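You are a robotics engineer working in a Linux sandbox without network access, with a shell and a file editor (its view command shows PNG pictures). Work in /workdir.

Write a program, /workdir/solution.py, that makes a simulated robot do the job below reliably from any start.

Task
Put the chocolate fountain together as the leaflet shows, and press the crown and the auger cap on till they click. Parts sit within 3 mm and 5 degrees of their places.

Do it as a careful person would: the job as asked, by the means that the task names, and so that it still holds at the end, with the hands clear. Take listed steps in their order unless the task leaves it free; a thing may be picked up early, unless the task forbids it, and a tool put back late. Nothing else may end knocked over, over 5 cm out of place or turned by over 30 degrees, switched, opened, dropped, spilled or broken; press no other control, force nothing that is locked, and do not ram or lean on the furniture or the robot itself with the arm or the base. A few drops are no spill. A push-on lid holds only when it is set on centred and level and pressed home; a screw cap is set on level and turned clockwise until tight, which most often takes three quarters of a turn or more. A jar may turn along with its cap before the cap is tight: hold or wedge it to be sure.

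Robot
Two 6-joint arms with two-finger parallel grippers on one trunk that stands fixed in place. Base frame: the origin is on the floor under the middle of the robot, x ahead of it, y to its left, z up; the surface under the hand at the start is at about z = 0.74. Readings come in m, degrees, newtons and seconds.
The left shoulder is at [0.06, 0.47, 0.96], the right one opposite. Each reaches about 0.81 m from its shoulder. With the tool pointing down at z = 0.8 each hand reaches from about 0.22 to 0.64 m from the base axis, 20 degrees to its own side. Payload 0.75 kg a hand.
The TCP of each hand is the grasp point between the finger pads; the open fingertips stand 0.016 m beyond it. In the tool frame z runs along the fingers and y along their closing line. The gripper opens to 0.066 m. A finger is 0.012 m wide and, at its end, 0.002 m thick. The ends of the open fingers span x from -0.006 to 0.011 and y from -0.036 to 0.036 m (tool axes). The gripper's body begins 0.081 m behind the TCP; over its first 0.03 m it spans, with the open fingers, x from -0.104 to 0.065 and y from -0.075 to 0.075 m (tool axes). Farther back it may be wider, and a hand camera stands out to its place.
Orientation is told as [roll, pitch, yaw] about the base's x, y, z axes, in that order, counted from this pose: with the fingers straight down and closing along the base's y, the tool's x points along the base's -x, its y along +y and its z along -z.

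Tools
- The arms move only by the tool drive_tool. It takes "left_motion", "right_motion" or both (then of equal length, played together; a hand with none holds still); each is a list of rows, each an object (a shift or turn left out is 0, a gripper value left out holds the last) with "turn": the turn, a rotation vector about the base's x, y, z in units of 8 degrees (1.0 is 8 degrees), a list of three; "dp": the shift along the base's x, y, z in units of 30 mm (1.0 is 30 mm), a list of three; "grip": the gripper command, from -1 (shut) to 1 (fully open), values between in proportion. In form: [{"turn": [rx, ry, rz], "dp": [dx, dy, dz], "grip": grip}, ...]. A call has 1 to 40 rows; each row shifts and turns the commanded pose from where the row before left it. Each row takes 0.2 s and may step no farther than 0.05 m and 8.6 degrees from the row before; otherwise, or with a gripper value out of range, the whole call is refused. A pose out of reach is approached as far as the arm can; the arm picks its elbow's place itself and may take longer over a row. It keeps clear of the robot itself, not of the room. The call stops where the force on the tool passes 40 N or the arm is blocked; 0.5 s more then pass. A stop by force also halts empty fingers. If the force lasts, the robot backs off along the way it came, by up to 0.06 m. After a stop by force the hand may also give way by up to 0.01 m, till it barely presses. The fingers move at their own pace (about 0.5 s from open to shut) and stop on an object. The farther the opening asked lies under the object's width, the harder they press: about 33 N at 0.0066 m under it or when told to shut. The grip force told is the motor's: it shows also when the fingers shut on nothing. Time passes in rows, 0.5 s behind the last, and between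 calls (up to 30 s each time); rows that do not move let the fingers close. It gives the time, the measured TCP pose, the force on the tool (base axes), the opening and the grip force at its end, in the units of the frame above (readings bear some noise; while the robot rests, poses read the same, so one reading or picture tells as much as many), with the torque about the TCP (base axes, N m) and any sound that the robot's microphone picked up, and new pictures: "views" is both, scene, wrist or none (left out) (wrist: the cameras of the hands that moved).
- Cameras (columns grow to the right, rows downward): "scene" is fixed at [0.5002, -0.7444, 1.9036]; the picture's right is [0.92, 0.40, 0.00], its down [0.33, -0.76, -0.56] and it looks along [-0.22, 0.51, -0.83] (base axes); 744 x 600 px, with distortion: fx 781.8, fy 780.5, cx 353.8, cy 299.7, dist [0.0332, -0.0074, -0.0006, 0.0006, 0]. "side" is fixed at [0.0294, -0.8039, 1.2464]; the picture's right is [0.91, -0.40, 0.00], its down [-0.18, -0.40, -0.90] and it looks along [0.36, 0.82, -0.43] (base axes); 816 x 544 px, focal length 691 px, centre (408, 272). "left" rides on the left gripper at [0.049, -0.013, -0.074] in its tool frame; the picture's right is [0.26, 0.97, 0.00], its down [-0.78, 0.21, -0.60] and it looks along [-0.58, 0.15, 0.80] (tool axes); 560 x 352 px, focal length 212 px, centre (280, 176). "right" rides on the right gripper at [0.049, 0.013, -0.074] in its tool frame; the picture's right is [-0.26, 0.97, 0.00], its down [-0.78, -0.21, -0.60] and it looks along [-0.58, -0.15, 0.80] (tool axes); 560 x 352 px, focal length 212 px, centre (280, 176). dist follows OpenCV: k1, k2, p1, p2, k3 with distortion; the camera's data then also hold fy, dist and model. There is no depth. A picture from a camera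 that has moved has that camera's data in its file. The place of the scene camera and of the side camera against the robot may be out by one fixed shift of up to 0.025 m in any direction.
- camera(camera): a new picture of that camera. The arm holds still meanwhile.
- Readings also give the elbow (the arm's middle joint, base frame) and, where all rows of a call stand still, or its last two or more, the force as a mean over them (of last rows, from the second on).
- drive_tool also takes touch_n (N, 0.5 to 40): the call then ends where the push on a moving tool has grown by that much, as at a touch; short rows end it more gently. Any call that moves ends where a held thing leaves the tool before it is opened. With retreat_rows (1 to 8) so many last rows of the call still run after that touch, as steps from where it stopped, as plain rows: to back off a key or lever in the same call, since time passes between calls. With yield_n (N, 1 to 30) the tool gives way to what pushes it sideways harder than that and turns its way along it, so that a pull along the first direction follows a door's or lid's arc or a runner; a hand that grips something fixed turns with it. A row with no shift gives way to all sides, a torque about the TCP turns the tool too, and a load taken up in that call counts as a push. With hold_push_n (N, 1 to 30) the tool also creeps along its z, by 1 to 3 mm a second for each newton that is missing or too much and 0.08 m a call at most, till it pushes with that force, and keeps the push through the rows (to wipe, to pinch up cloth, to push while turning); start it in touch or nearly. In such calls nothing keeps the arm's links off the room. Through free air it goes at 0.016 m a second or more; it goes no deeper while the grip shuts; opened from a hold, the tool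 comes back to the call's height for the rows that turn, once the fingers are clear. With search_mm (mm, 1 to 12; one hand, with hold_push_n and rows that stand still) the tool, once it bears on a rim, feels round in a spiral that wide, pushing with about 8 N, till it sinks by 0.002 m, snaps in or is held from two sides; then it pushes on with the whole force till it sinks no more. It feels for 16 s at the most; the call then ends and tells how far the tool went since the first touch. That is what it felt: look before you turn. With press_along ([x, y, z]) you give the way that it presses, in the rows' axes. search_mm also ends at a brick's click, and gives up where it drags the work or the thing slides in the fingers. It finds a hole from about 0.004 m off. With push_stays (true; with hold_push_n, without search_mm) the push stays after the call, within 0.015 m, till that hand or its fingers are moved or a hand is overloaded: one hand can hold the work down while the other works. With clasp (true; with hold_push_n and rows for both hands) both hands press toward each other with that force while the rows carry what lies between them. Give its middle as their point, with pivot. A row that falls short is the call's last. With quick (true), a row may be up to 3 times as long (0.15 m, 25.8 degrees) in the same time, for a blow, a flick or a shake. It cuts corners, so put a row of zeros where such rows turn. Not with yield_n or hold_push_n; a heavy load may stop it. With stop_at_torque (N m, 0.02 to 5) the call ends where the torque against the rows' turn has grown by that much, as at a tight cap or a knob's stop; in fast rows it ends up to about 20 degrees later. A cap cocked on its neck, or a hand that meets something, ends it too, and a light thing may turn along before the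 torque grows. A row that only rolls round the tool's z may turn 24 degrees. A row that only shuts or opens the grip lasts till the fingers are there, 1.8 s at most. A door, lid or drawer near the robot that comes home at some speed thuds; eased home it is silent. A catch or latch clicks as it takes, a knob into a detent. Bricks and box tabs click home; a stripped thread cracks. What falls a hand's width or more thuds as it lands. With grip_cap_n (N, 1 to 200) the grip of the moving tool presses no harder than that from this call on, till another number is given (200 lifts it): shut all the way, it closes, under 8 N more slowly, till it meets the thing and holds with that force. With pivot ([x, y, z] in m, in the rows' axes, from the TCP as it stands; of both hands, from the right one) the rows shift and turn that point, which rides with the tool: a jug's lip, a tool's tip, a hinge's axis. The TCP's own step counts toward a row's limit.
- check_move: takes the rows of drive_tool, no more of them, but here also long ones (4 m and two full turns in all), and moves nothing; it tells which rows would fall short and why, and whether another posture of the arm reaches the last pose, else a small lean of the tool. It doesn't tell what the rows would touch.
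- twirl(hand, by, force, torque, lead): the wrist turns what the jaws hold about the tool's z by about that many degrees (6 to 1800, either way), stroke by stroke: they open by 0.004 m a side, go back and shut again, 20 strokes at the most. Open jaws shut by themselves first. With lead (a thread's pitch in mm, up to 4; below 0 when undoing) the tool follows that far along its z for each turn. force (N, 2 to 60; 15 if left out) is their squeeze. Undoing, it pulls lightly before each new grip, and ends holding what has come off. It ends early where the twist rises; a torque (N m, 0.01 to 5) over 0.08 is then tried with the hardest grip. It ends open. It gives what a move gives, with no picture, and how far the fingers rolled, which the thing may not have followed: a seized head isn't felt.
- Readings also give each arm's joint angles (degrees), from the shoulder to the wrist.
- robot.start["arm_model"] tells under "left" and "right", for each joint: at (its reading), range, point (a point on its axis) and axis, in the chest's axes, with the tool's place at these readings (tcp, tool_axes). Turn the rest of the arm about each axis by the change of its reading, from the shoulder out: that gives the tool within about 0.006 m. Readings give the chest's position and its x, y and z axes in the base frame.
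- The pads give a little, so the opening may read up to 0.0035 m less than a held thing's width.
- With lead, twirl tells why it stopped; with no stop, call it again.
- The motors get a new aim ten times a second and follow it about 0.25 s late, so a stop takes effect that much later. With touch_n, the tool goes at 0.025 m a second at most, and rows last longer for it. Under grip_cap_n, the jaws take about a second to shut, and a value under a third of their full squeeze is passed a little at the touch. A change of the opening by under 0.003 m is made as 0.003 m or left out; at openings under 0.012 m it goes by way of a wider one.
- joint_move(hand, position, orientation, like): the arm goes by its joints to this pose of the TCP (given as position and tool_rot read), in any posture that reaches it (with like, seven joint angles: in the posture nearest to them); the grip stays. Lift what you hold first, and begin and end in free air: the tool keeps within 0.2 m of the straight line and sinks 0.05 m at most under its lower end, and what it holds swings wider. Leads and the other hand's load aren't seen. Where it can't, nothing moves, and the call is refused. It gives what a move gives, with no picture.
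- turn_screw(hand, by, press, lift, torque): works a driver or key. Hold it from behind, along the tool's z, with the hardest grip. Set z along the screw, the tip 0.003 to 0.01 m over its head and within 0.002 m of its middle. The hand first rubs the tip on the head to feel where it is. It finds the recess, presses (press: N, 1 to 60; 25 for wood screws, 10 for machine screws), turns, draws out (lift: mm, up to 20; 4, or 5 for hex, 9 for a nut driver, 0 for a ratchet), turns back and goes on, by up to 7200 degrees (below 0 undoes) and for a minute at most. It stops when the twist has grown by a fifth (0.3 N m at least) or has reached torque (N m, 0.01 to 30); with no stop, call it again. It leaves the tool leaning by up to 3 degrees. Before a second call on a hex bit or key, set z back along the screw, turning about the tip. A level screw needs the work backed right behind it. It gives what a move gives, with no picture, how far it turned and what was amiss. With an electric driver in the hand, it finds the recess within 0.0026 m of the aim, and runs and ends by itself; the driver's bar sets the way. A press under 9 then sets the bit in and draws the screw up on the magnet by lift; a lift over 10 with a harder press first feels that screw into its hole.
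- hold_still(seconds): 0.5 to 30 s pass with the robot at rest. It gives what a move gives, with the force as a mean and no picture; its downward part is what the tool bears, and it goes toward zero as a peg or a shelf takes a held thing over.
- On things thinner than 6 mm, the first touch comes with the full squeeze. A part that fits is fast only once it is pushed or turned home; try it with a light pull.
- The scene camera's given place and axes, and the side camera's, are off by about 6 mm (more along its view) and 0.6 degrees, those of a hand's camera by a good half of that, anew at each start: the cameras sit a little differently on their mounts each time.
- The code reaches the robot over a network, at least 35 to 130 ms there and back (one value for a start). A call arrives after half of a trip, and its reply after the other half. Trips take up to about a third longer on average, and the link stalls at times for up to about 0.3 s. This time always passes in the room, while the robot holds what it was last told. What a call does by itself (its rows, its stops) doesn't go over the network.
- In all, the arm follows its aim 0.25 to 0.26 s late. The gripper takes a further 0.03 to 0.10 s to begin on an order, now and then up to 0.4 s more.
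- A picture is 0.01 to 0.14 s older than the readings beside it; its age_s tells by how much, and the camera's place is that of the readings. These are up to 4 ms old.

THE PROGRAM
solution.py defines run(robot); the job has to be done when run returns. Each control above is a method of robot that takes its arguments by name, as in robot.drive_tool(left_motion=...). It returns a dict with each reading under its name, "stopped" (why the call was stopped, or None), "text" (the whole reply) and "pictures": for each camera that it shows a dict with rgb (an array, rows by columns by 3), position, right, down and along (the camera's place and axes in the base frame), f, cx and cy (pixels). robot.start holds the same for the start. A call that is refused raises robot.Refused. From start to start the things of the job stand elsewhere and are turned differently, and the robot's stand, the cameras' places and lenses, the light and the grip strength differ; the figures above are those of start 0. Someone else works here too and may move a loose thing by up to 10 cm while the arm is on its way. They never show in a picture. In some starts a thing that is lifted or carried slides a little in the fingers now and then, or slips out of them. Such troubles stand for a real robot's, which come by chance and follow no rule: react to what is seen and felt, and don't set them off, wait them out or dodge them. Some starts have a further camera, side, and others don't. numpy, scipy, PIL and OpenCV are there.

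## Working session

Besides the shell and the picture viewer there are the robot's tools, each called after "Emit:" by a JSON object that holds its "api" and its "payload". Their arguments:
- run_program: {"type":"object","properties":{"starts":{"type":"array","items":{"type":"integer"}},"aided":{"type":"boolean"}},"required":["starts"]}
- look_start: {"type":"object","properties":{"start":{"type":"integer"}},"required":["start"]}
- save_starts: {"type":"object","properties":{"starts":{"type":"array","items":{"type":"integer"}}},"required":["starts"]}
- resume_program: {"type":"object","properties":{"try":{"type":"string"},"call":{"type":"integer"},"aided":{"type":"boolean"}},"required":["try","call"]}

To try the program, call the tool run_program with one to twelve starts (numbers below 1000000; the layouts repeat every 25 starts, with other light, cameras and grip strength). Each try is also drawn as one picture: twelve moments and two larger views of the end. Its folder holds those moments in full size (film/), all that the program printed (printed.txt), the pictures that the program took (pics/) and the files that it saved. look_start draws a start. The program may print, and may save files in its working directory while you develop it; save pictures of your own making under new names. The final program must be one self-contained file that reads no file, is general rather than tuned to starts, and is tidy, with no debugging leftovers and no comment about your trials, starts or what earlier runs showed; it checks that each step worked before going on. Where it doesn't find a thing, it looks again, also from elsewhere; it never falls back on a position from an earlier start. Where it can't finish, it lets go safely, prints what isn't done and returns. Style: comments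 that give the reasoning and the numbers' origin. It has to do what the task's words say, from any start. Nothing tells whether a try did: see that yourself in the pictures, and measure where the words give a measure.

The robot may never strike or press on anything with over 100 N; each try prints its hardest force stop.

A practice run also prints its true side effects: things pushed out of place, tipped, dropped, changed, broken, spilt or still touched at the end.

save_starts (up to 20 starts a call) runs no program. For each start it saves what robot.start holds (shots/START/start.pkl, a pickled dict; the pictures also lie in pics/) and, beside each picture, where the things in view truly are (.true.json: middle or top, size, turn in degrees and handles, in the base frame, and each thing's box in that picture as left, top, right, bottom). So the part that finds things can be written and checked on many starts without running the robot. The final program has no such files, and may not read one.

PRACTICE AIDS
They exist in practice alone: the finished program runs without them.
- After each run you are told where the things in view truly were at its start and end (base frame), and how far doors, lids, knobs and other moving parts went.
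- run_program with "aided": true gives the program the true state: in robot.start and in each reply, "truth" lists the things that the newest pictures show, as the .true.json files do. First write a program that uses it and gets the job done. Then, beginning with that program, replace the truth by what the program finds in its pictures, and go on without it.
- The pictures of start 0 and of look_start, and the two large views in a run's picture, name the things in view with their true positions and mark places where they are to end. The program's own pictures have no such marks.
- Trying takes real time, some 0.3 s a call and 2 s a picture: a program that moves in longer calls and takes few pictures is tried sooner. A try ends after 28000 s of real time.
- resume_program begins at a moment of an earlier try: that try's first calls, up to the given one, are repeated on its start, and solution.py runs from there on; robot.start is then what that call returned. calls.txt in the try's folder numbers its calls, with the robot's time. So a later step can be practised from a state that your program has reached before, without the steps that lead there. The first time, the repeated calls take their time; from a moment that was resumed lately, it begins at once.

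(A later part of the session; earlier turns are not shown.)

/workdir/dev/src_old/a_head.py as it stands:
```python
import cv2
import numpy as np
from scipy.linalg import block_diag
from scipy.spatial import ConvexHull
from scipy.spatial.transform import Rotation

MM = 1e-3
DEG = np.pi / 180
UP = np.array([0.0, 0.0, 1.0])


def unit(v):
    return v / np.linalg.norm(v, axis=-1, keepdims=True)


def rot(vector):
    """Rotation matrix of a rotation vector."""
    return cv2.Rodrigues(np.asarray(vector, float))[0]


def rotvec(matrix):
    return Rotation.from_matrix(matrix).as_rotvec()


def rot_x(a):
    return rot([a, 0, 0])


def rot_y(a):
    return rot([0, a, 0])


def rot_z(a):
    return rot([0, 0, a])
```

```bash
cd /workdir; ls; wc -l src/*.py; cat dev/build.sh; cat src/a_head.py src/b_fit.py
```

```text
__pycache__
dev
pics
runs
shots
solution.py
src
src_bak_025
start0
truth.txt
   40 src/a_head.py
  382 src/b_fit.py
   50 src/c_model.py
  358 src/d_arm.py
  209 src/e_see.py
  157 src/f_room.py
  145 src/g_plan.py
  477 src/h_job.py
 1818 total
#!/bin/sh
# build.sh [experiment [run call]]: development build with a recorder
cd /workdir; cat src/[a-y]_*.py ${1:+dev/$1.py} dev/rec.py > solution.py
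[ -n "$2" ] && echo "RESUME = ('$2', $3)" >> solution.py
python -m py_compile solution.py
from collections import namedtuple
from contextlib import suppress
from itertools import product

import cv2
import numpy as np
from scipy.linalg import block_diag
from scipy.spatial import ConvexHull, cKDTree
from scipy.spatial.transform import Rotation

MM = 1e-3
DEG = np.pi / 180
UP = np.array([0.0, 0.0, 1.0])


def unit(v):
    return v / np.linalg.norm(v, axis=-1, keepdims=True)


def rot(vector):
    """Rotation matrix of a rotation vector."""
    return cv2.Rodrigues(np.asarray(vector, float))[0]


def rotvec(matrix):
    return Rotation.from_matrix(matrix).as_rotvec()


def rot_x(a):
    return rot([a, 0, 0])


def rot_y(a):
    return rot([0, a, 0])


def rot_z(a):
    return rot([0, 0, a])


# ---------------------------------------------------------------------------
# Fitting shapes to pictures
# ---------------------------------------------------------------------------

class Frame:
    """A pose relative to a parent frame (or the world) that a fit may move.

    `spread` says how far: six standard deviations (shift, then turn, in the
    parent's axes) or their covariance.  Without it the frame stays as it is.
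    """

    def __init__(self, R=None, t=(0, 0, 0), parent=None, spread=None, shape=None):
        self.R = np.eye(3) if R is None else np.array(R, float)
        self.t = np.array(t, float)
        self.parent, self.shape = parent, shape
        self.expect(spread)

    def expect(self, spread):
        """Take the present pose as the expected one."""
        self.R0, self.t0, self.cov = self.R.copy(), self.t.copy(), None
        if spread is not None:
            spread = np.asarray(spread, float)
            self.cov = np.diag(spread ** 2) if spread.ndim == 1 else spread

    def offset(self):
        return np.r_[self.t - self.t0, rotvec(self.R @ self.R0.T)]

    def world(self):
        if self.parent is None:
            return self.R, self.t
        R, t = self.parent.world()
        return R @ self.R, R @ self.t + t

    def chain(self):
        return [self] + (self.parent.chain() if self.parent else [])


class Turned:
    """A solid of revolution about z.

    The profile lists (radius, height) in mm, up the outside and down the
    inside.  A third entry of 0 marks a corner that shows no line of its own.
    """

    def __init__(self, profile):
        self.rz = np.array([p[:2] for p in profile], float) * MM
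        self.sharp = np.array([len(p) < 3 for p in profile])
        self.side = np.diff(self.rz, axis=0)
        self.normal = unit(np.c_[self.side[:, 1], -self.side[:, 0]])
        self.radius, self.height = self.rz.max(axis=0)
        self.middle, self.bound = self.height / 2 * UP, np.hypot(self.radius, self.height / 2)

    def edges(self, eye, step):
        """Points and tangents of the rims and outlines that face the eye, and their place on the profile."""
        rho, bearing = np.hypot(eye[0], eye[1]), np.arctan2(eye[1], eye[0])
        r, z = self.rz.T
        last = len(self.side) - 1
        count = np.where(r > 0, np.clip(2 * np.pi * r / step, 12, 140), 0).astype(int)
        corner = np.repeat(np.arange(len(r)), count)
        phi = np.concatenate([np.arange(n) * 2 * np.pi / max(n, 1) for n in count])
        to_eye = np.c_[rho * np.cos(phi) - r[corner], eye[2] - z[corner]]
        before = (self.normal[np.clip(corner - 1, 0, last)] * to_eye).sum(1) > 0
        after = (self.normal[np.clip(corner, 0, last)] * to_eye).sum(1) > 0
        keep = (before != after) | (self.sharp[corner] & before)
        rims = keep.sum()
        where, phi = [corner[keep].astype(float)], [phi[keep]]
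        for i, (n_r, n_z) in enumerate(self.normal):
            if n_r > 0.05:
                grazing = (r[i] - n_z / n_r * (eye[2] - z[i])) / max(rho, 1e-6)
                if abs(grazing) < 1:
                    n = int(np.clip(np.linalg.norm(self.side[i]) / step, 1, 40))
                    where.append(np.tile(i + (np.arange(n) + 0.5) / n, 2))
                    phi.append(np.repeat([np.arccos(grazing), -np.arccos(grazing)], n))
        where, phi = np.concatenate(where), np.concatenate(phi) + bearing
        index = np.arange(len(r))
        c, s, radius = np.cos(phi), np.sin(phi), np.interp(where, index, r)
        points = np.c_[radius * c, radius * s, np.interp(where, index, z)]
        side = self.side[np.minimum(where.astype(int), last)]
        tangents = unit(np.c_[side[:, 0] * c, side[:, 0] * s, side[:, 1]])
        tangents[:rims] = np.c_[-s, c, 0 * c][:rims]
        return points, tangents, where

    def hides(self, eye, points, margin=1.5 * MM):
        """Whether the way from the eye to each point meets the surface."""
        ray = points - eye
        end = (1 - margin / np.linalg.norm(ray, axis=1))[:, None]
        n_r, n_z = self.normal.T
        k0 = (self.normal * self.rz[:-1]).sum(1) - n_z * eye[2]
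        k1 = -n_z * ray[:, 2:]
        flat_a, flat_b = (ray[:, :2] ** 2).sum(1)[:, None], (ray[:, :2] @ eye[:2])[:, None]
        flat_c = eye[:2] @ eye[:2]
        a = n_r ** 2 * flat_a - k1 ** 2
        b = n_r ** 2 * flat_b - k0 * k1
        disc = b * b - a * (n_r ** 2 * flat_c - k0 ** 2)
        disc = np.where(abs(n_r) < 1e-9, 0, disc)
        root = np.sqrt(np.maximum(disc, 0))
        a = np.where(abs(a) < 1e-18, 1e-18, a)
        hit = np.zeros(len(points), bool)
        for s in ((-b - root) / a, (-b + root) / a):
            d_r = np.sqrt(np.maximum(flat_c + s * (2 * flat_b + s * flat_a), 0)) - self.rz[:-1, 0]
            d_z = eye[2] + s * ray[:, 2:] - self.rz[:-1, 1]
            along = (d_r * self.side[:, 0] + d_z * self.side[:, 1]) / (self.side ** 2).sum(1)
            on_cone = abs(d_r * n_r + d_z * n_z) < 1e-5
            hit |= ((disc >= 0) & (s > 0) & (s < end) & (along >= 0) & (along <= 1) & on_cone).any(1)
        return hit


class Screw(Turned):
    """A turned core with a thin right-handed flight round it: its radius, first and last height, pitch (mm)."""

    THICKNESS = 1.6 * MM

    def __init__(self, profile, radius, low, high, pitch):
        super().__init__(profile)
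        self.radius, self.low, self.high, self.pitch = np.multiply([radius, low, high, pitch], MM)

    def edges(self, eye, step):
        points, tangents, where = super().edges(eye, step)
        turns = (self.high - self.low) / self.pitch
        share = np.linspace(0, turns, int(turns * np.clip(2 * np.pi * self.radius / step, 10, 40)))
        c, s, z = np.cos(2 * np.pi * share), np.sin(2 * np.pi * share), self.low + self.pitch * share
        # Of the rim's two edges the one that stands out against what lies behind is taken.
        rim = np.c_[self.radius * c, self.radius * s, z]
        outward = np.sign(((eye - rim)[:, :2] * rim[:, :2]).sum(1))
        rim[:, 2] -= outward * np.sign(eye[2] - z) * self.THICKNESS / 2
        along = unit(np.c_[-s, c, 0 * z + self.pitch / (2 * np.pi * self.radius)])
        return np.vstack([points, rim]), np.vstack([tangents, along]), np.r_[where, -1 - share]

    def hides(self, eye, points, margin=1.5 * MM):
        ray = points - eye
        a, b = (ray[:, :2] ** 2).sum(1) + 1e-12, ray[:, :2] @ eye[:2]
        root = np.sqrt(np.maximum(b * b - a * (eye[:2] @ eye[:2] - self.radius ** 2), 0))
        end = 1 - 2 * margin / np.linalg.norm(ray, axis=1)
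        enter, leave = np.clip((-b - root) / a, 0, end), np.clip((-b + root) / a, 0, end)
        way = eye + np.linspace(enter, leave, 5)[..., None] * ray
        turn = np.unwrap(np.arctan2(way[..., 1], way[..., 0]), axis=0) / (2 * np.pi)
        layer = np.floor((way[..., 2] - self.low) / self.pitch - turn)
        within = (way[1:, :, 2] + way[:-1, :, 2] > 2 * self.low) & (way[1:, :, 2] + way[:-1, :, 2] < 2 * self.high)
        return super().hides(eye, points, margin) | ((layer[1:] != layer[:-1]) & within).any(0)


class Block:
    """A convex solid that hides what lies behind it, with some straight edges to fit."""

    def __init__(self, corners, lines=()):
        self.corners = np.array(corners, float) * MM
        self.planes = ConvexHull(self.corners).equations
        self.middle = self.corners.mean(0)
        self.bound = np.linalg.norm(self.corners - self.middle, axis=1).max()
        self.lines = np.array(lines, float).reshape(-1, 2, 3) * MM

    def edges(self, eye, step):
        points, tangents, where = [np.zeros((0, 3))], [np.zeros((0, 3))], [np.zeros(0)]
        for i, (a, b) in enumerate(self.lines):
            share = np.linspace(0.12, 0.88, int(np.clip(np.linalg.norm(b - a) / step, 8, 30)))
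            points.append(a + share[:, None] * (b - a))
            tangents.append(np.tile(unit(b - a), (len(share), 1)))
            where.append(i + share)
        return np.vstack(points), np.vstack(tangents), np.concatenate(where)

    def hides(self, eye, points, margin=0.5 * MM):
        """Whether the way from the eye to each point passes within the margin of the solid."""
        outside = self.planes[:, :3] @ eye + self.planes[:, 3] - margin
        rate = (points - eye) @ self.planes[:, :3].T
        cross = -outside / np.where(abs(rate) < 1e-12, 1e-12, rate)
        enter = np.where(rate < 0, cross, 0).max(1)
        leave = np.where(rate >= 0, cross, 1).min(1)
        return np.maximum(enter, 0) < np.minimum(leave, 1)


class View:
    """A picture and the frame of its camera (x right, y down, z along the view)."""

    def __init__(self, picture, frame=None):
        self.rgb = np.asarray(picture["rgb"], np.float32) / 255
        self.focal = np.array([picture["f"], picture.get("fy", picture["f"])], float)
        self.centre = np.array([picture["cx"], picture["cy"]], float) - 0.5   # pixel centres are whole numbers
        self.dist = picture.get("dist")
        axes = np.array([picture[k] for k in ("right", "down", "along")], float).T
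        self.frame = frame or Frame(Rotation.from_matrix(axes).as_matrix(), picture["position"])
        self.size = np.array(self.rgb.shape[1::-1])
        self.fingers, self.cache = [], {}

    def project(self, points):
        """Pixels of world points; what is behind the camera lands far outside."""
        R, t = self.frame.world()
        local = (points - t) @ R
        xy = local[..., :2] / np.maximum(local[..., 2:], 1e-3)
        if self.dist is not None:
            square = np.minimum((xy ** 2).sum(-1, keepdims=True), 1)
            xy = xy * (1 + square * (self.dist[0] + square * self.dist[1]))
        return np.where(local[..., 2:] > 0.01, xy * self.focal + self.centre, -1e4)

    def inside(self, pixels, border=2):
        return ((pixels >= border) & (pixels <= self.size - 1 - border)).all(-1)

    def sample(self, pixels, image=None):
        """Colours (or the values of another image of this size) at an array of pixels."""
        image = self.rgb if image is None else image
        flat = np.asarray(pixels, np.float32).reshape(-1, 2)
        grid = np.resize(flat, (len(flat) // 1024 + 1, 1024, 2))
        values = cv2.remap(image, grid, None, cv2.INTER_LINEAR, borderMode=cv2.BORDER_REPLICATE)
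        return values.reshape((-1,) + image.shape[2:])[:len(flat)].reshape(pixels.shape[:-1] + image.shape[2:])

    def gradients(self, blur):
        """Products of the colour gradients (xx, xy, yy), relative to the brightness."""
        if blur not in self.cache:
            smooth = cv2.GaussianBlur(self.rgb, (0, 0), blur)
            level = 0.25 + smooth.mean(2, keepdims=True)
            x, y = (cv2.Sobel(smooth, -1, i, 1 - i, scale=1 / 8) / level for i in (1, 0))
            self.cache[blur] = np.dstack([(x * x).mean(2), (x * y).mean(2), (y * y).mean(2)])
        return self.cache[blur]

    def clear(self, points, bodies=()):
        """Which of these points neither the bodies nor the camera's own fingers hide."""
        eye = self.frame.world()[1]
        rays, seen = unit(points - eye), np.ones(len(points), bool)
        for body in self.fingers + list(bodies):
            R, t = body.world()
            middle = t + R @ body.shape.middle - eye
            near = seen & (middle @ middle - (rays @ middle) ** 2 < (body.shape.bound + MM) ** 2)
            if near.any():
                seen[near] = ~body.shape.hides(R.T @ (eye - t), (points[near] - t) @ R)
        return seen

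    def outline(self, body, others, spacing=3.0):
        """The edge points of a body that this view shows: world points, pixels, pixel normals, places."""
        R, t = body.world()
        eye = self.frame.world()[1]
        step = spacing * np.linalg.norm(eye - t) / self.focal[0]
        points, tangents, where = body.shape.edges(R.T @ (eye - t), step)
        points, tangents = points @ R.T + t, tangents @ R.T
        keep = self.inside(self.project(points), 3)
        others = [other for other in others if other is not body or isinstance(body.shape, Turned)]
        keep[keep] = self.clear(points[keep], others)
        points, pixels = points[keep], self.project(points[keep])
        along = unit(self.project(points + 1e-5 * tangents[keep]) - pixels + 1e-12)
        return points, pixels, np.c_[along[:, 1], -along[:, 0]], where[keep]

    def contrast(self, pixels, normals, reach):
        """How fast the colour changes across each edge, every half pixel from -reach to reach."""
        offsets = np.arange(-2 * reach - 5, 2 * reach + 6) / 2
        lines = pixels[:, None] + offsets[:, None] * normals[:, None]
        sideways = 1.2 * np.c_[-normals[:, 1], normals[:, 0]][:, None]
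        colour = sum(self.sample(lines + k * sideways) for k in (-1, 0, 1)) / 3
        slope = (3 * (colour[:, 4:-2] - colour[:, 2:-4]) + 2.5 * (colour[:, 5:-1] - colour[:, 1:-5])
                 + (colour[:, 6:] - colour[:, :-6])) / 11
        # Relative to the brightness, so that edges in the shade count as much as those in the light.
        level = 0.25 + colour.mean(axis=(1, 2))[:, None]
        return offsets[3:-3], np.sqrt((slope ** 2).mean(2)) / level

    def nearest_edges(self, pixels, normals, reach):
        """For each point the offset of the likeliest picture edge, and how clear it is (0 to 1)."""
        offsets, contrast = self.contrast(pixels, normals, int(np.ceil(reach)))
        before, middle, after = contrast[:, :-2], contrast[:, 1:-1], contrast[:, 2:]
        peak = (middle >= before) & (middle > after)
        merit = peak * np.sqrt(middle) * np.exp(-(offsets[1:-1] / reach) ** 2)
        best = np.arange(len(pixels)), merit.argmax(1)
        a, b, c = before[best], middle[best], after[best]
        offset = offsets[1:-1][best[1]] + 0.25 * (a - c) / np.minimum(a - 2 * b + c, -1e-9) * peak[best]
        # Grain and wood figure stay under 0.012; from 0.04 on an edge is beyond doubt.
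        return offset, peak[best] * np.clip((b - 0.012) / 0.028, 0, 1)


def best_shift(views, body, others, shifts, blur=1.2):
    """The one of these world shifts that lays the body's edges best on the views' edges, and how well."""
    total, count = np.zeros(len(shifts)), 0
    for view in views:
        points, _, normals, _ = view.outline(body, [body] + list(others), spacing=4.0)
        if len(points):
            pixels = view.project(points + shifts[:, None])
            xx, xy, yy = np.moveaxis(view.sample(pixels, view.gradients(blur)), -1, 0)
            n_x, n_y = normals.T
            across = np.sqrt(np.maximum(xx * n_x ** 2 + 2 * xy * n_x * n_y + yy * n_y ** 2, 0))
            along = np.sqrt(np.maximum(xx + yy - across ** 2, 0))
            clear = np.maximum(across - 1.5 * along, 0)   # an edge that runs another way doesn't count
            total += (view.inside(pixels) * clear / (clear + 0.04 / blur)).sum(1)
            count += len(points)
    best = total.argmax()
    return shifts[best], total[best] / max(count, 1)


def lattice(*axes):
    """All combinations of steps along some axes, each given as (direction, half width, step)."""
    shifts = np.zeros((1, 3))
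    for direction, half, step in axes:
        n = int(round(half / step))
        shifts = (shifts[:, None] + np.outer(np.arange(-n, n + 1) * step, direction)).reshape(-1, 3)
    return shifts


class Fit:
    """Moves the free frames until the bodies' edges lie on the edges in the views.

    `reaches` are the search widths in pixels, from coarse to fine; `blocks`
    are further bodies that only hide things.  `tied` names frames that err
    together, with their joint covariance.
    """

    PIXEL_NOISE = 1.0   # neighbouring points share their errors, so more than one point's own scatter
    DEPTH_DOUBT = 0.03  # a body's size in a picture tells its distance no better than this share

    def __init__(self, views, bodies, blocks=(), reaches=(6, 4, 3, 2, 1.5, 1.5), tied=((), np.eye(0))):
        self.views, self.bodies, self.blocks = views, list(bodies), list(blocks)
        self.free, spreads = list(tied[0]), [tied[1]]
        for frame in [f for end in self.bodies + [v.frame for v in views] for f in end.chain()]:
            if frame.cov is not None and frame not in self.free:
                self.free.append(frame)
                spreads.append(frame.cov)
        self.prior = np.linalg.inv(block_diag(*spreads))
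        self.farther = {}   # by view and body: the share by which the body looks farther off than it is
        for reach in reaches:
            self.match(reach)
            self.solve(reach)

    def match(self, reach):
        self.matches = []
        for view in self.views:
            for body in self.bodies:
                points, pixels, normals, where = view.outline(body, self.bodies + self.blocks)
                if len(points):
                    R, t = body.world()
                    ray = t + R @ body.shape.middle - view.frame.world()[1]
                    pixels = view.project(points + self.farther.setdefault((view, body), 0.0) * ray)
                    offset, clear = view.nearest_edges(pixels, normals, reach)
                    self.matches.append(dict(view=view, body=body, points=points, pixels=pixels, normals=normals,
                                             where=where, ray=ray, offset=offset, clear=clear))

    def jacobian(self, match):
        """Pixels that each edge point moves along its normal per unit of each free pose value, and of depth."""
        view, points = match["view"], match["points"]
        R, t = view.frame.world()
        local, n = (points - t) @ R, match["normals"] * view.focal
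        slope = np.c_[n, -(n * local[:, :2]).sum(1) / local[:, 2]] / local[:, 2:] @ R.T
        match["slope"] = slope
        J = np.zeros((len(points), 6 * len(self.free)))
        for i, frame in enumerate(self.free):
            sign = (frame in match["body"].chain()) - (frame in view.frame.chain())
            if sign:
                axes = frame.parent.world()[0] if frame.parent else np.eye(3)
                J[:, 6 * i:6 * i + 6] = sign * np.c_[slope @ axes, np.cross(points - frame.world()[1], slope) @ axes]
        return J, slope @ match["ray"]

    def solve(self, reach):
        """One Gauss-Newton step in which far-off points count for less and less."""
        n, pairs = 6 * len(self.free), [(m["view"], m["body"]) for m in self.matches]
        prior = block_diag(self.prior, np.eye(len(pairs)) / self.DEPTH_DOUBT ** 2)
        pull = -prior @ np.concatenate([f.offset() for f in self.free] + [[self.farther[p] for p in pairs]])
        offset = np.concatenate([[]] + [m["offset"] for m in self.matches])
        clear = np.concatenate([[]] + [m["clear"] for m in self.matches])
        ends = np.cumsum([0] + [len(m["offset"]) for m in self.matches])
        J, step = np.zeros((len(offset), len(pull))), np.zeros(len(pull))
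        for i, m in enumerate(self.matches):
            J[ends[i]:ends[i + 1], :n], J[ends[i]:ends[i + 1], n + i] = self.jacobian(m)
        for width in (0.7, 0.45, 0.3, 0.3):
            weight = clear / (1 + ((offset - J @ step) / (width * reach)) ** 2) ** 2 / self.PIXEL_NOISE ** 2
            normal = prior + J.T @ (weight[:, None] * J)
            step = np.linalg.solve(normal, pull + J.T @ (weight * offset))
        self.cov, rest = np.linalg.inv(normal)[:n, :n], offset - J @ step
        for i, m in enumerate(self.matches):
            m["rest"] = rest[ends[i]:ends[i + 1]]
            self.farther[pairs[i]] += step[n + i]
        for i, frame in enumerate(self.free):
            frame.t = frame.t + step[6 * i:6 * i + 3]
            frame.R = rot(step[6 * i + 3:6 * i + 6]) @ frame.R

    def spread(self, frame):
        i = 6 * self.free.index(frame)
        return self.cov[i:i + 6, i:i + 6]

    def support(self, bodies=None, view=None):
        """How many edge points found their edge, and their share of those in view."""
        chosen = [m for m in self.matches if m["body"] in (bodies or self.bodies) and view in (None, m["view"])]
        found = sum((m["clear"] * np.exp(-(m["rest"] / 0.8) ** 2)).sum() for m in chosen)
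        return found, found / max(1, sum(len(m["rest"]) for m in chosen))

    def missed(self, bodies, view):
        """Whether a view that should show much of these bodies matches them no better than by chance."""
        found, share = self.support(bodies, view)
        return share < 0.25 and found > 150 * share
```

```bash
cd /workdir; cat src/c_model.py src/d_arm.py
```

```text
# ---------------------------------------------------------------------------
# The hands and the parts (mm, measured from close pictures)
# ---------------------------------------------------------------------------

SIDE = {"left": -1, "right": 1}

# The finger on the tool's +y side, shut.  Its three straight outlines (the tip
# and the two flanks) tell where the hand's camera sits against the fingers.
FINGER_LINES = np.array([[[9.58, 0, 15.66], [0.54, -0.16, 15.41]],
                         [[-1.1, -0.1, 15.64], [-25.38, 6.61, -51.6]],
                         [[8.15, 2.18, 16.69], [17.81, 22.43, -30.63]]])
FINGER_BLADE = [[9.6, 0, 15.7], [-1.1, 0, 15.7], [8.6, 2.3, 16.3], [-1, 2.3, 16], [-28, 7.4, -59],
                [17.8, 22.5, -30.6], [18, 4.6, -30.6], [-21, 30, -55], [20, 7.4, -59], [20, 35, -59]]
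FINGER_KNUCKLE = [[x, y, z] for y in (6, 36)
                  for x, z in ((18, -35), (27, -45), (28, -54), (21, -60), (21, -85), (-20, -85), (-20, -58))]
FINGER_BLOCKS = {s: (Block(np.multiply(FINGER_BLADE, [1, s, 1]), FINGER_LINES * [1, s, 1]),
                     Block(np.multiply(FINGER_KNUCKLE, [1, s, 1]))) for s in (-1, 1)}


def fingers(tool, opening):
    """The two blades and the two knuckles of a hand at this opening."""
    return [Frame(t=[0, s * opening / 2, 0], parent=tool, shape=FINGER_BLOCKS[s][i]) for i in (0, 1) for s in (-1, 1)]


def tier(bore, *dome):
    """A steel dome with a collar, from its bore and the dome's outline from the rim up."""
    return Turned([(bore, 0, 0), (dome[0], 0), *[(*corner, 0) for corner in dome[1:]],
                   (22.9, 16.1), (22.9, 30), (bore, 30), (bore, 0, 0)])


# Black parts look about 0.2 mm smaller all round than they are.
SHAPES = {
    "base": Turned([(0, 8), (63.2, 8), (61.5, 58, 0), (57, 69.3, 0), (71.6, 69.3), (77.4, 83.4, 0), (81, 90),
                    (75.9, 90), (70, 72.2), (14.5, 66.1), (14.5, 76), (12.5, 78), (3.9, 78), (3.9, 101, 0),
                    (2.9, 102, 0), (0, 102)]),
    "bearing": Turned([(4.6, 0), (13.45, 0), (13.45, 8), (4.6, 8), (4.6, 0)]),
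    "auger": Screw([(0, 0), (13.5, 0), (13.5, 18.5), (6.35, 18.5, 0), (6.35, 142.5), (2.9, 142.5, 0), (2.9, 178, 0),
                    (0, 178)], radius=13.25, low=18.15, high=134, pitch=16.94),
    "tower": Turned([(15, 0, 0), (21.9, 0), (21.9, 39.5), (18.1, 39.5), (18.1, 165.5, 0), (15.9, 168, 0), (15, 168),
                     (15, 0, 0)]),
    "large tier": tier(18.4, 56, (54.4, 5.6), (47.4, 11.3), (35.3, 15.2)),
    "medium tier": tier(18.5, 46, (44.5, 6.4), (39.7, 11.5), (31.7, 15.6)),
    "small tier": tier(18.6, 36, (35.2, 6.2), (32.2, 11.8), (28, 15.6)),
    "spacer": Turned([(18.6, 0.6), (23, 0.6), (23, 12), (18.6, 12), (18.6, 0.6)]),
    "crown": Turned([(0, 0), (22.55, 0), (22.55, 13.2, 0), (26.95, 22), (25.4, 22, 0), (21.15, 14.1), (3.75, 14.1),
                     (3.75, 11, 0)]),
    "cap": Turned([(0, 0.2), (8.8, 0.2), (8.8, 15.2, 0), (5.85, 19.8), (0, 19.8)]),
}


# ---------------------------------------------------------------------------
# The arms
# ---------------------------------------------------------------------------

# Lengths and joint ranges as in robot.start["arm_model"]; the ranges less a margin.
SHOULDER = np.array([0.06, 0.47, 0.96])
UPPER_ARM, FOREARM, HAND = np.array([0.06, 0.0, 0.30]), 0.30, 0.1998
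LOWEST = np.radians([-170, -98, 6, -170, -100, -170])
HIGHEST = np.radians([170, 66, 174, 170, 121, 170])
FINGERS_DOWN = np.diag([-1.0, 1.0, -1.0])
WIDEST = 0.066
TCP = np.zeros(3)
PAD = np.array([4.3, 0, 11]) * MM   # the middle of the fingers' ends, which can close 5 mm over the table
TIP = np.array([9, 0, 16]) * MM     # their lowest corner when the hand is tilted
FLANK = np.array([11.5, 0, 5]) * MM   # on their underside, which is level at a tilt of 80 degrees
LEVEL = np.zeros(3)                 # the attitude with the fingers straight down


class Trouble(Exception):
    """A step has not worked; the message says what was seen or felt."""


class Refusal(Trouble):
    """The robot has refused a call, and nothing has moved."""


def forward(shoulder, q):
    """Axes and place of the tool at these joint angles, and its Jacobian."""
    upper = rot_z(q[0]) @ rot_y(q[1])
    fore = upper @ rot_y(q[2] - np.pi / 2)
    wrist_axes = fore @ rot_x(q[3]) @ rot_y(q[4])
    elbow = shoulder + upper @ UPPER_ARM
    wrist = elbow + fore[:, 0] * FOREARM
    tcp = wrist + wrist_axes[:, 0] * HAND
    axes = np.array([UP, upper[:, 1], upper[:, 1], fore[:, 0], wrist_axes[:, 1], wrist_axes[:, 0]])
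    levers = tcp - np.array([shoulder, shoulder, elbow, wrist, wrist, wrist])
    return wrist_axes @ rot_x(q[5]) @ rot_y(np.pi / 2), tcp, np.vstack([np.cross(axes, levers).T, axes.T])


def backward(shoulder, target, attitude, point=TCP):
    """Joint angles that bring a point of the tool to the target, and whether they are well within reach.

    The attitude is (tilt, roll, yaw): the fingers point `tilt` above straight
    down and `yaw` to the left of straight away from the shoulder.  Without
    yaw the forearm stays unrolled, so the wrist can straighten without a flip.
    """
    tilt, roll, yaw = attitude
    axes = rot_y(-tilt) @ FINGERS_DOWN @ rot_z(roll)
    x, y, _ = target - shoulder
    aside = (axes @ point)[1] / np.hypot(x, y)
    axes = rot_z(np.arctan2(y, x) - np.arcsin(np.clip(aside, -1, 1)) + yaw) @ axes
    x, y, up = target - axes @ (point + HAND * UP) - shoulder
    out, a, b = np.hypot(x, y), np.linalg.norm(UPPER_ARM), FOREARM
    span = np.clip(np.hypot(out, up), 0.05, a + b - 2 * MM)
    upper = np.arctan2(up, out) + np.arccos((a * a + span * span - b * b) / (2 * a * span))
    fore = np.arctan2(up, out) - np.arccos((b * b + span * span - a * a) / (2 * b * span))
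    lean = np.pi / 2 - upper - np.arctan2(UPPER_ARM[0], UPPER_ARM[2])
    q = np.array([np.arctan2(y, x), lean, np.pi / 2 - fore - lean, 0, np.pi / 2 + fore - tilt, roll])
    if yaw:
        W = rot_y(fore) @ rot_z(-q[0]) @ axes @ rot_y(-np.pi / 2)
        q[3:] = np.arctan2(W[1, 0], -W[2, 0]), np.arccos(W[0, 0]), np.arctan2(W[0, 1], W[0, 2])
    in_front = (target - shoulder)[:2] @ [x, y] > 0 and out > 0.13
    return q, bool(in_front and span < a + b - 12 * MM and (q > LOWEST).all() and (q < HIGHEST).all())


def straight(path, within=7 * DEG):
    """Whether the wrist is nearly straight somewhere on a path of joint angles.

    There the least turn of the tool takes a wide roll of the forearm, and rows of poses can't be followed.
    """
    bends = np.array(path)[:, 4]
    return bends.min() < within and bends.max() > -within


def upright(axis):
    """The attitude at which this direction of the tool points up."""
    # With the fingers nearly straight down, rolling hardly moves the direction.
    roll = np.arctan2(axis[1], -axis[0]) if axis[0] < -0.15 else 0.0
    turned = rot_z(roll) @ axis
    return np.arctan2(-turned[0], -turned[2]), roll, 0.0


class Lag:
    """How far each joint comes to rest from its aim: it sags, and friction holds it back.

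    Both grow with the weight that the joint bears.  The first guess (degrees)
    is a mean of step responses; a Kalman filter follows the arm at hand.
    """

    SCATTER = np.radians([0.06, 0.1, 0.1, 0.2, 0.2, 0.2])   # of where one and the same move ends

    def __init__(self):
        self.terms = np.radians([[0, 0, 0.13, 0], [0.1, 1.22, 0.27, 0.6], [0.03, 0.33, 0.4, 0],
                                 [0, 0, 0.15, 0], [0.12, 0.3, 0.23, 0], [0, 0, 0.1, 0]])
        self.cov = np.tile(np.eye(4) * (0.08 * DEG) ** 2, (6, 1, 1))

    @staticmethod
    def factors(q, way):
        upper, fore, hand = np.sin(q[1] + 0.2), np.sin(q[1] + q[2]), np.sin(q[1] + q[2] + q[4])
        load = np.array([0, 0.8 * upper + 0.45 * fore + 0.1 * hand, fore + 0.25 * hand, 0, hand, 0])
        return np.c_[np.ones(6), load, -way, -way * abs(load)]

    def expected(self, q, way):
        return (self.factors(q, way) * self.terms).sum(1)

    def learn(self, q, way, lag, joints, travel):
        """Take in the lag of some joints; the farther the arm has come, the less its past counts."""
        factors, miss = self.factors(q, way), np.clip(lag - self.expected(q, way), -0.8 * DEG, 0.8 * DEG)
        wander = self.SCATTER * (0.45 + min(1, travel / (20 * DEG)))
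        for j in range(6):
            self.cov[j] += np.diag(np.r_[wander[j], [0.01 * DEG] * 3] ** 2)
            if joints[j]:
                gain = self.cov[j] @ factors[j] / (factors[j] @ self.cov[j] @ factors[j] + self.SCATTER[j] ** 2)
                self.terms[j] += gain * miss[j]
                self.cov[j] -= np.outer(gain, factors[j] @ self.cov[j])


class Rig:
    """The robot, its newest readings, and whether it has heard a click."""

    # `doubt` is the covariance of both arms' joint offsets and of the base's place.
    # The wrists' offsets make up most of the 2 to 6 degrees that the hands are out.
    FIRST_DOUBT = np.diag(np.r_[np.radians([0.6, 0.6, 0.6, 1.5, 1.5, 2.5] * 2), 10 * MM, 10 * MM, MM] ** 2)

    def __init__(self, robot):
        self.robot, self.reading, self.clicked = robot, dict(robot.start), False
        self.arms = [Arm(self, name) for name in SIDE]
        self.doubt = self.FIRST_DOUBT.copy()

    def call(self, tool, **arguments):
        try:
            reply = getattr(self.robot, tool)(**arguments)
        except self.robot.Refused as refusal:
            raise Refusal(f"the robot refused a call ({refusal})") from None
        self.reading.update(reply)
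        self.clicked |= any(word in str(reply.get("heard")) for word in ("snap", "click"))
        return reply


class Arm:
    """One arm.  All its poses and joint angles are true ones: the readings plus the calibrated offsets."""

    # A fine move begins this far from its end, 12 mm above it, so that friction holds
    # every joint back from the same side each time.
    RUN_UP = np.radians([0.4, -0.8, -0.6, -0.8, 0.7, 0])
    # Turning back by less than a third of a joint's friction isn't worth the jolt.
    LEAST_REVERSAL = np.radians([0.05, 0.28, 0.13, 0.05, 0.08, 0.05])
    SOFTNESS = np.radians([0.3, 0.3, 0.17, 0.5, 0.52, 0.5])   # per N m, from pressing on the table

    def __init__(self, rig, name):
        self.rig, self.name, side = rig, name, SIDE[name]
        self.shoulder = SHOULDER * [1, -side, 1]
        self.mirror = np.array([side, 1, 1, side, 1, side])
        self.offset = np.zeros(6)
        self.lag, self.way = Lag(), np.zeros(6)   # way: the sense in which each joint last turned
        self.run = np.zeros(6)                    # and how far it has turned in that sense
        self.goal = self.joints()                 # where the last move was meant to end
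        self.aim = self.joints()                  # the commanded joint angles, as the robot counts them
        self.attitude, self.seen_at = LEVEL, self.joints()
        self.mount = self.find_mount()

    def find_mount(self):
        """Where the camera sits on the hand: the fingers' outlines in the first picture tell."""
        side = SIDE[self.name]
        along, right = unit(np.array([-0.577, -side * 0.153, 0.802])), np.array([-side * 0.256, 0.967, 0])
        right = unit(right - along * (right @ along))
        mount = Frame(np.c_[right, np.cross(along, right), along], [0.0485, side * 0.013, -0.0743],
                      spread=[3.5 * MM] * 3 + [0.25 * DEG] * 3)
        view = View(self.rig.reading["pictures"][self.name], mount)
        lines = FINGER_LINES + [0, self.opening() / 2 / MM, 0]
        tips = Frame(shape=Block(FINGER_BLADE, np.vstack([lines, lines * [1, -1, 1]])))
        shifts = lattice(([1, 0, 0], 11 * MM, MM), ([0, 1, 0], 11 * MM, MM), (UP, 9 * MM, 3 * MM))
        mount.t = mount.t - best_shift([view], tips, [], shifts, blur=2.0)[0]
        Fit([view], [tips])
        return mount.R, mount.t

    def around(self, bearing, away, z):
        """The place this far from the shoulder, so many degrees from straight ahead towards the other arm."""
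        bearing *= DEG * SIDE[self.name]
        return np.r_[self.shoulder[:2] + away * np.array([np.cos(bearing), np.sin(bearing)]), z]

    def opening(self):
        return self.rig.reading[self.name + "_grip_width"]

    def joints(self):
        """The joint angles; the position reading is finer than theirs and sharpens them."""
        q = np.radians(np.delete(self.rig.reading[self.name + "_joint angles"], 2)) * self.mirror
        _, tcp, J = forward(self.shoulder, q)
        return q + np.linalg.pinv(J[:3]) @ (self.rig.reading[self.name + "_position"] - tcp) + self.offset

    def pose(self):
        return forward(self.shoulder, self.joints())[:2]

    def where(self, point=TCP):
        R, t = self.pose()
        return t + R @ point

    def meant(self, point=TCP):
        """Where the last move was meant to leave a point of the tool, and in what attitude."""
        R, t, _ = forward(self.shoulder, self.goal)
        return t + R @ point, self.attitude

    def order(self, tool, **arguments):
        """Make a call that moves this arm; if it ends early, go on from where the arm is."""
        reply = self.rig.call(tool, **arguments)
        why = reply.get("stopped") or ("out of reach" in reply["text"] and "out of reach")
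        if why:
            self.goal, self.way = self.joints(), np.zeros(6)
            self.aim = self.goal - self.offset
            raise Trouble(f"the {self.name} arm was stopped ({why})")

    def jump(self, aim):
        """Aim at these joint angles by a move of the joints; after this the robot's aim is known exactly."""
        R, t, _ = forward(self.shoulder, aim)
        self.order("joint_move", hand=self.name, position=t.tolist(),
                   orientation=Rotation.from_matrix(R @ FINGERS_DOWN).as_euler("xyz", degrees=True).tolist(),
                   like=np.insert(np.degrees(aim * self.mirror), 2, 0).tolist())
        self.aim = aim

    def swing(self, place, attitude):
        """Go by the joints through free air, from whatever posture the arm is in."""
        start, end = self.joints(), backward(self.shoulder, place, attitude)[0]
        for self.goal in np.linspace(start, end, 2 + int(abs(end - start).max() / (40 * DEG)))[1:]:
            self.jump(self.goal - self.offset)
        self.attitude, self.way = attitude, np.zeros(6)

    def send(self, rows):
        for first in range(0, len(rows), 40):
            self.order("drive_tool", **{self.name + "_motion": rows[first:first + 40]})

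    def drive(self, aims, opening=None):
        """Take the aim through these joint angles."""
        rows = [] if opening is None else [{"grip": float(np.clip(2 * opening / WIDEST - 1, -1, 1))}]
        for aim in aims:
            if straight([self.aim, aim]):
                self.send(rows)
                rows = []
                with suppress(Refusal):   # close to the work the robot may take rows only
                    self.jump(aim)
                    continue
            (R, t, _), (next_R, next_t, _) = forward(self.shoulder, self.aim), forward(self.shoulder, aim)
            shift, turn = (next_t - t) / 0.03, rotvec(next_R @ R.T) / (8 * DEG)
            parts = 1 + int(max(np.linalg.norm(shift) / 1.4, np.linalg.norm(turn)))   # within a row's limits
            rows += [{"dp": (shift / parts).tolist(), "turn": (turn / parts).tolist()} for _ in range(parts)]
            self.aim = aim
        self.send(rows)

    def follow(self, path, opening=None, free=True):
        """Take the joints along a path, aiming ahead of it by what they are going to lag.

        `free` says that the path ends in free air, so that its end shows the lag.
        """
        start, aim, aims = self.goal, self.aim, []
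        for q in path:
            change, way = abs(q - self.goal), np.sign(q - self.goal)
            moves = change > np.where(way == self.way, 0.02 * DEG, self.LEAST_REVERSAL)
            self.run = np.where(moves, np.where(way == self.way, self.run, 0) + change, self.run)
            self.way, self.goal = np.where(moves, way, self.way), np.where(moves, q, self.goal)
            aim = np.where(moves, q - self.offset - self.lag.expected(q, self.way), aim)
            aims.append(aim)
        self.drive(aims, opening)
        if np.linalg.norm(self.where() - self.meant()[0]) > 0.04:
            self.goal = self.joints()
            raise Trouble(f"the {self.name} arm didn't get to where it was sent")
        if free and abs(self.joints() - self.goal).max() > 7 * DEG:   # the robot has chosen another posture
            self.jump(self.aim)
        elif free:
            self.learn(abs(self.goal - start).max())

    def learn(self, travel=0.0):
        """Note how far those joints lag that have just made a steady move."""
        self.lag.learn(self.goal, self.way, self.joints() - self.offset - self.aim, self.run > 0.35 * DEG, travel)
        self.run = np.zeros(6)

    def line(self, start, end, point=TCP, step=0.025):
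        """Joint angles from one (place, attitude) round the shoulder to another, and whether the arm can follow."""
        ends = []
        for place, attitude in (start, end):
            x, y, _ = place - self.shoulder
            ends.append(np.r_[np.arctan2(y, x), np.hypot(x, y), place[2], attitude])
        change = ends[1] - ends[0]
        length = np.linalg.norm(change[:3] * [max(ends[0][1], ends[1][1]), 1, 1])
        turn = np.hypot(change[3], abs(change[[0, 4, 5]]).sum())
        path, good = [], True
        for share in np.linspace(0, 1, 2 + int(max(length / step, turn / (4.5 * DEG)))):
            bearing, away, z, *attitude = ends[0] + share * change
            place = np.r_[self.shoulder[:2] + away * np.array([np.cos(bearing), np.sin(bearing)]), z]
            q, within = backward(self.shoulder, place, attitude, point)
            good = good and within and (not path or abs(q - path[-1]).max() < 14 * DEG)
            path.append(q)
        return path[1:], good

    def move(self, target, attitude=None, point=TCP, step=0.025, **options):
        """Take a point of the tool to the target, by `step` in each fifth of a second."""
        start = self.meant(point)
        self.attitude = self.attitude if attitude is None else attitude
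        self.follow(self.line(start, (target, self.attitude), point, step)[0], **options)

    def shift(self, by):
        """Move the tool in a straight line without turning it, as far as the arm reaches."""
        q, path = self.goal, []
        R, t, _ = forward(self.shoulder, q)
        for share in np.linspace(0, 1, 2 + int(np.linalg.norm(by) / 0.012))[1:]:
            for _ in range(4):
                now_R, now_t, J = forward(self.shoulder, q)
                miss = np.r_[t + share * by - now_t, rotvec(R @ now_R.T)]
                q = np.clip(q + J.T @ np.linalg.solve(J @ J.T + 0.04 ** 2 * np.eye(6), miss), LOWEST, HIGHEST)
            path.append(q)
        self.follow(path)

    def settle(self, target, attitude, point, aside, above=2 * MM, back=None):
        """Come down onto the target, again and again till the readings put the point this near to it.

        Where there is no room for the usual run-up, it begins straight `back` from the target.
        """
        path = self.line(self.meant(point), (target, attitude), point, 0.012)[0]
        self.attitude, end = attitude, path[-1]
        run_up = self.RUN_UP if back is None else backward(self.shoulder, target + back, attitude, point)[0] - end
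        for _ in range(5):
            landing = [end + share * run_up for share in (1, 0.7, 0.45, 0.2, 0)]
            self.follow([q + run_up for q in path] + landing)
            path, miss = [end], target - self.where(point)
            if np.hypot(miss[0], miss[1]) < aside and abs(miss[2]) < above:
                break

    def push(self, point, most):
        """Press straight down with a point of the tool that is in touch, ever harder till a click; then ease off.

        Each joint is aimed past its angle by what it yields under its share of
        the force.  Were they just aimed lower, the hand would shove sideways
        and tip the work.  The shoulder leads; the others are held where they are.
        """
        touch, rest = self.joints(), self.aim
        R, _, J = forward(self.shoulder, touch)
        yields = -self.SOFTNESS * (J[2] + np.cross(J[3:].T, R @ point)[:, 2])
        correction = np.zeros(6)
        with suppress(Trouble):   # at 40 N the robot stops and eases off by itself
            for force in np.arange(3, most + 1, 3):
                self.drive([rest + force * yields + correction])
                if self.rig.clicked:
                    break
                # Near a straight wrist the forearm's roll wanders without moving the point, and is left alone.
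                correction -= 0.7 * (self.joints() - touch) * [1, 0, 1, np.sin(touch[4]) ** 2, 1, 0]
            self.drive(np.linspace(self.aim, rest, 5)[1:])

    def grip(self, opening):
        self.drive([self.aim] * 2, opening)

    def look(self):
        """A picture from the hand."""
        picture = self.rig.call("camera", camera=self.name)["pictures"][self.name]
        tool = Frame(*self.pose())
        view = View(picture, Frame(*self.mount, parent=tool))
        view.arm, view.tool, view.fingers = self, tool, fingers(tool, self.opening())
        view.read = self.joints() - self.offset
        return view
```

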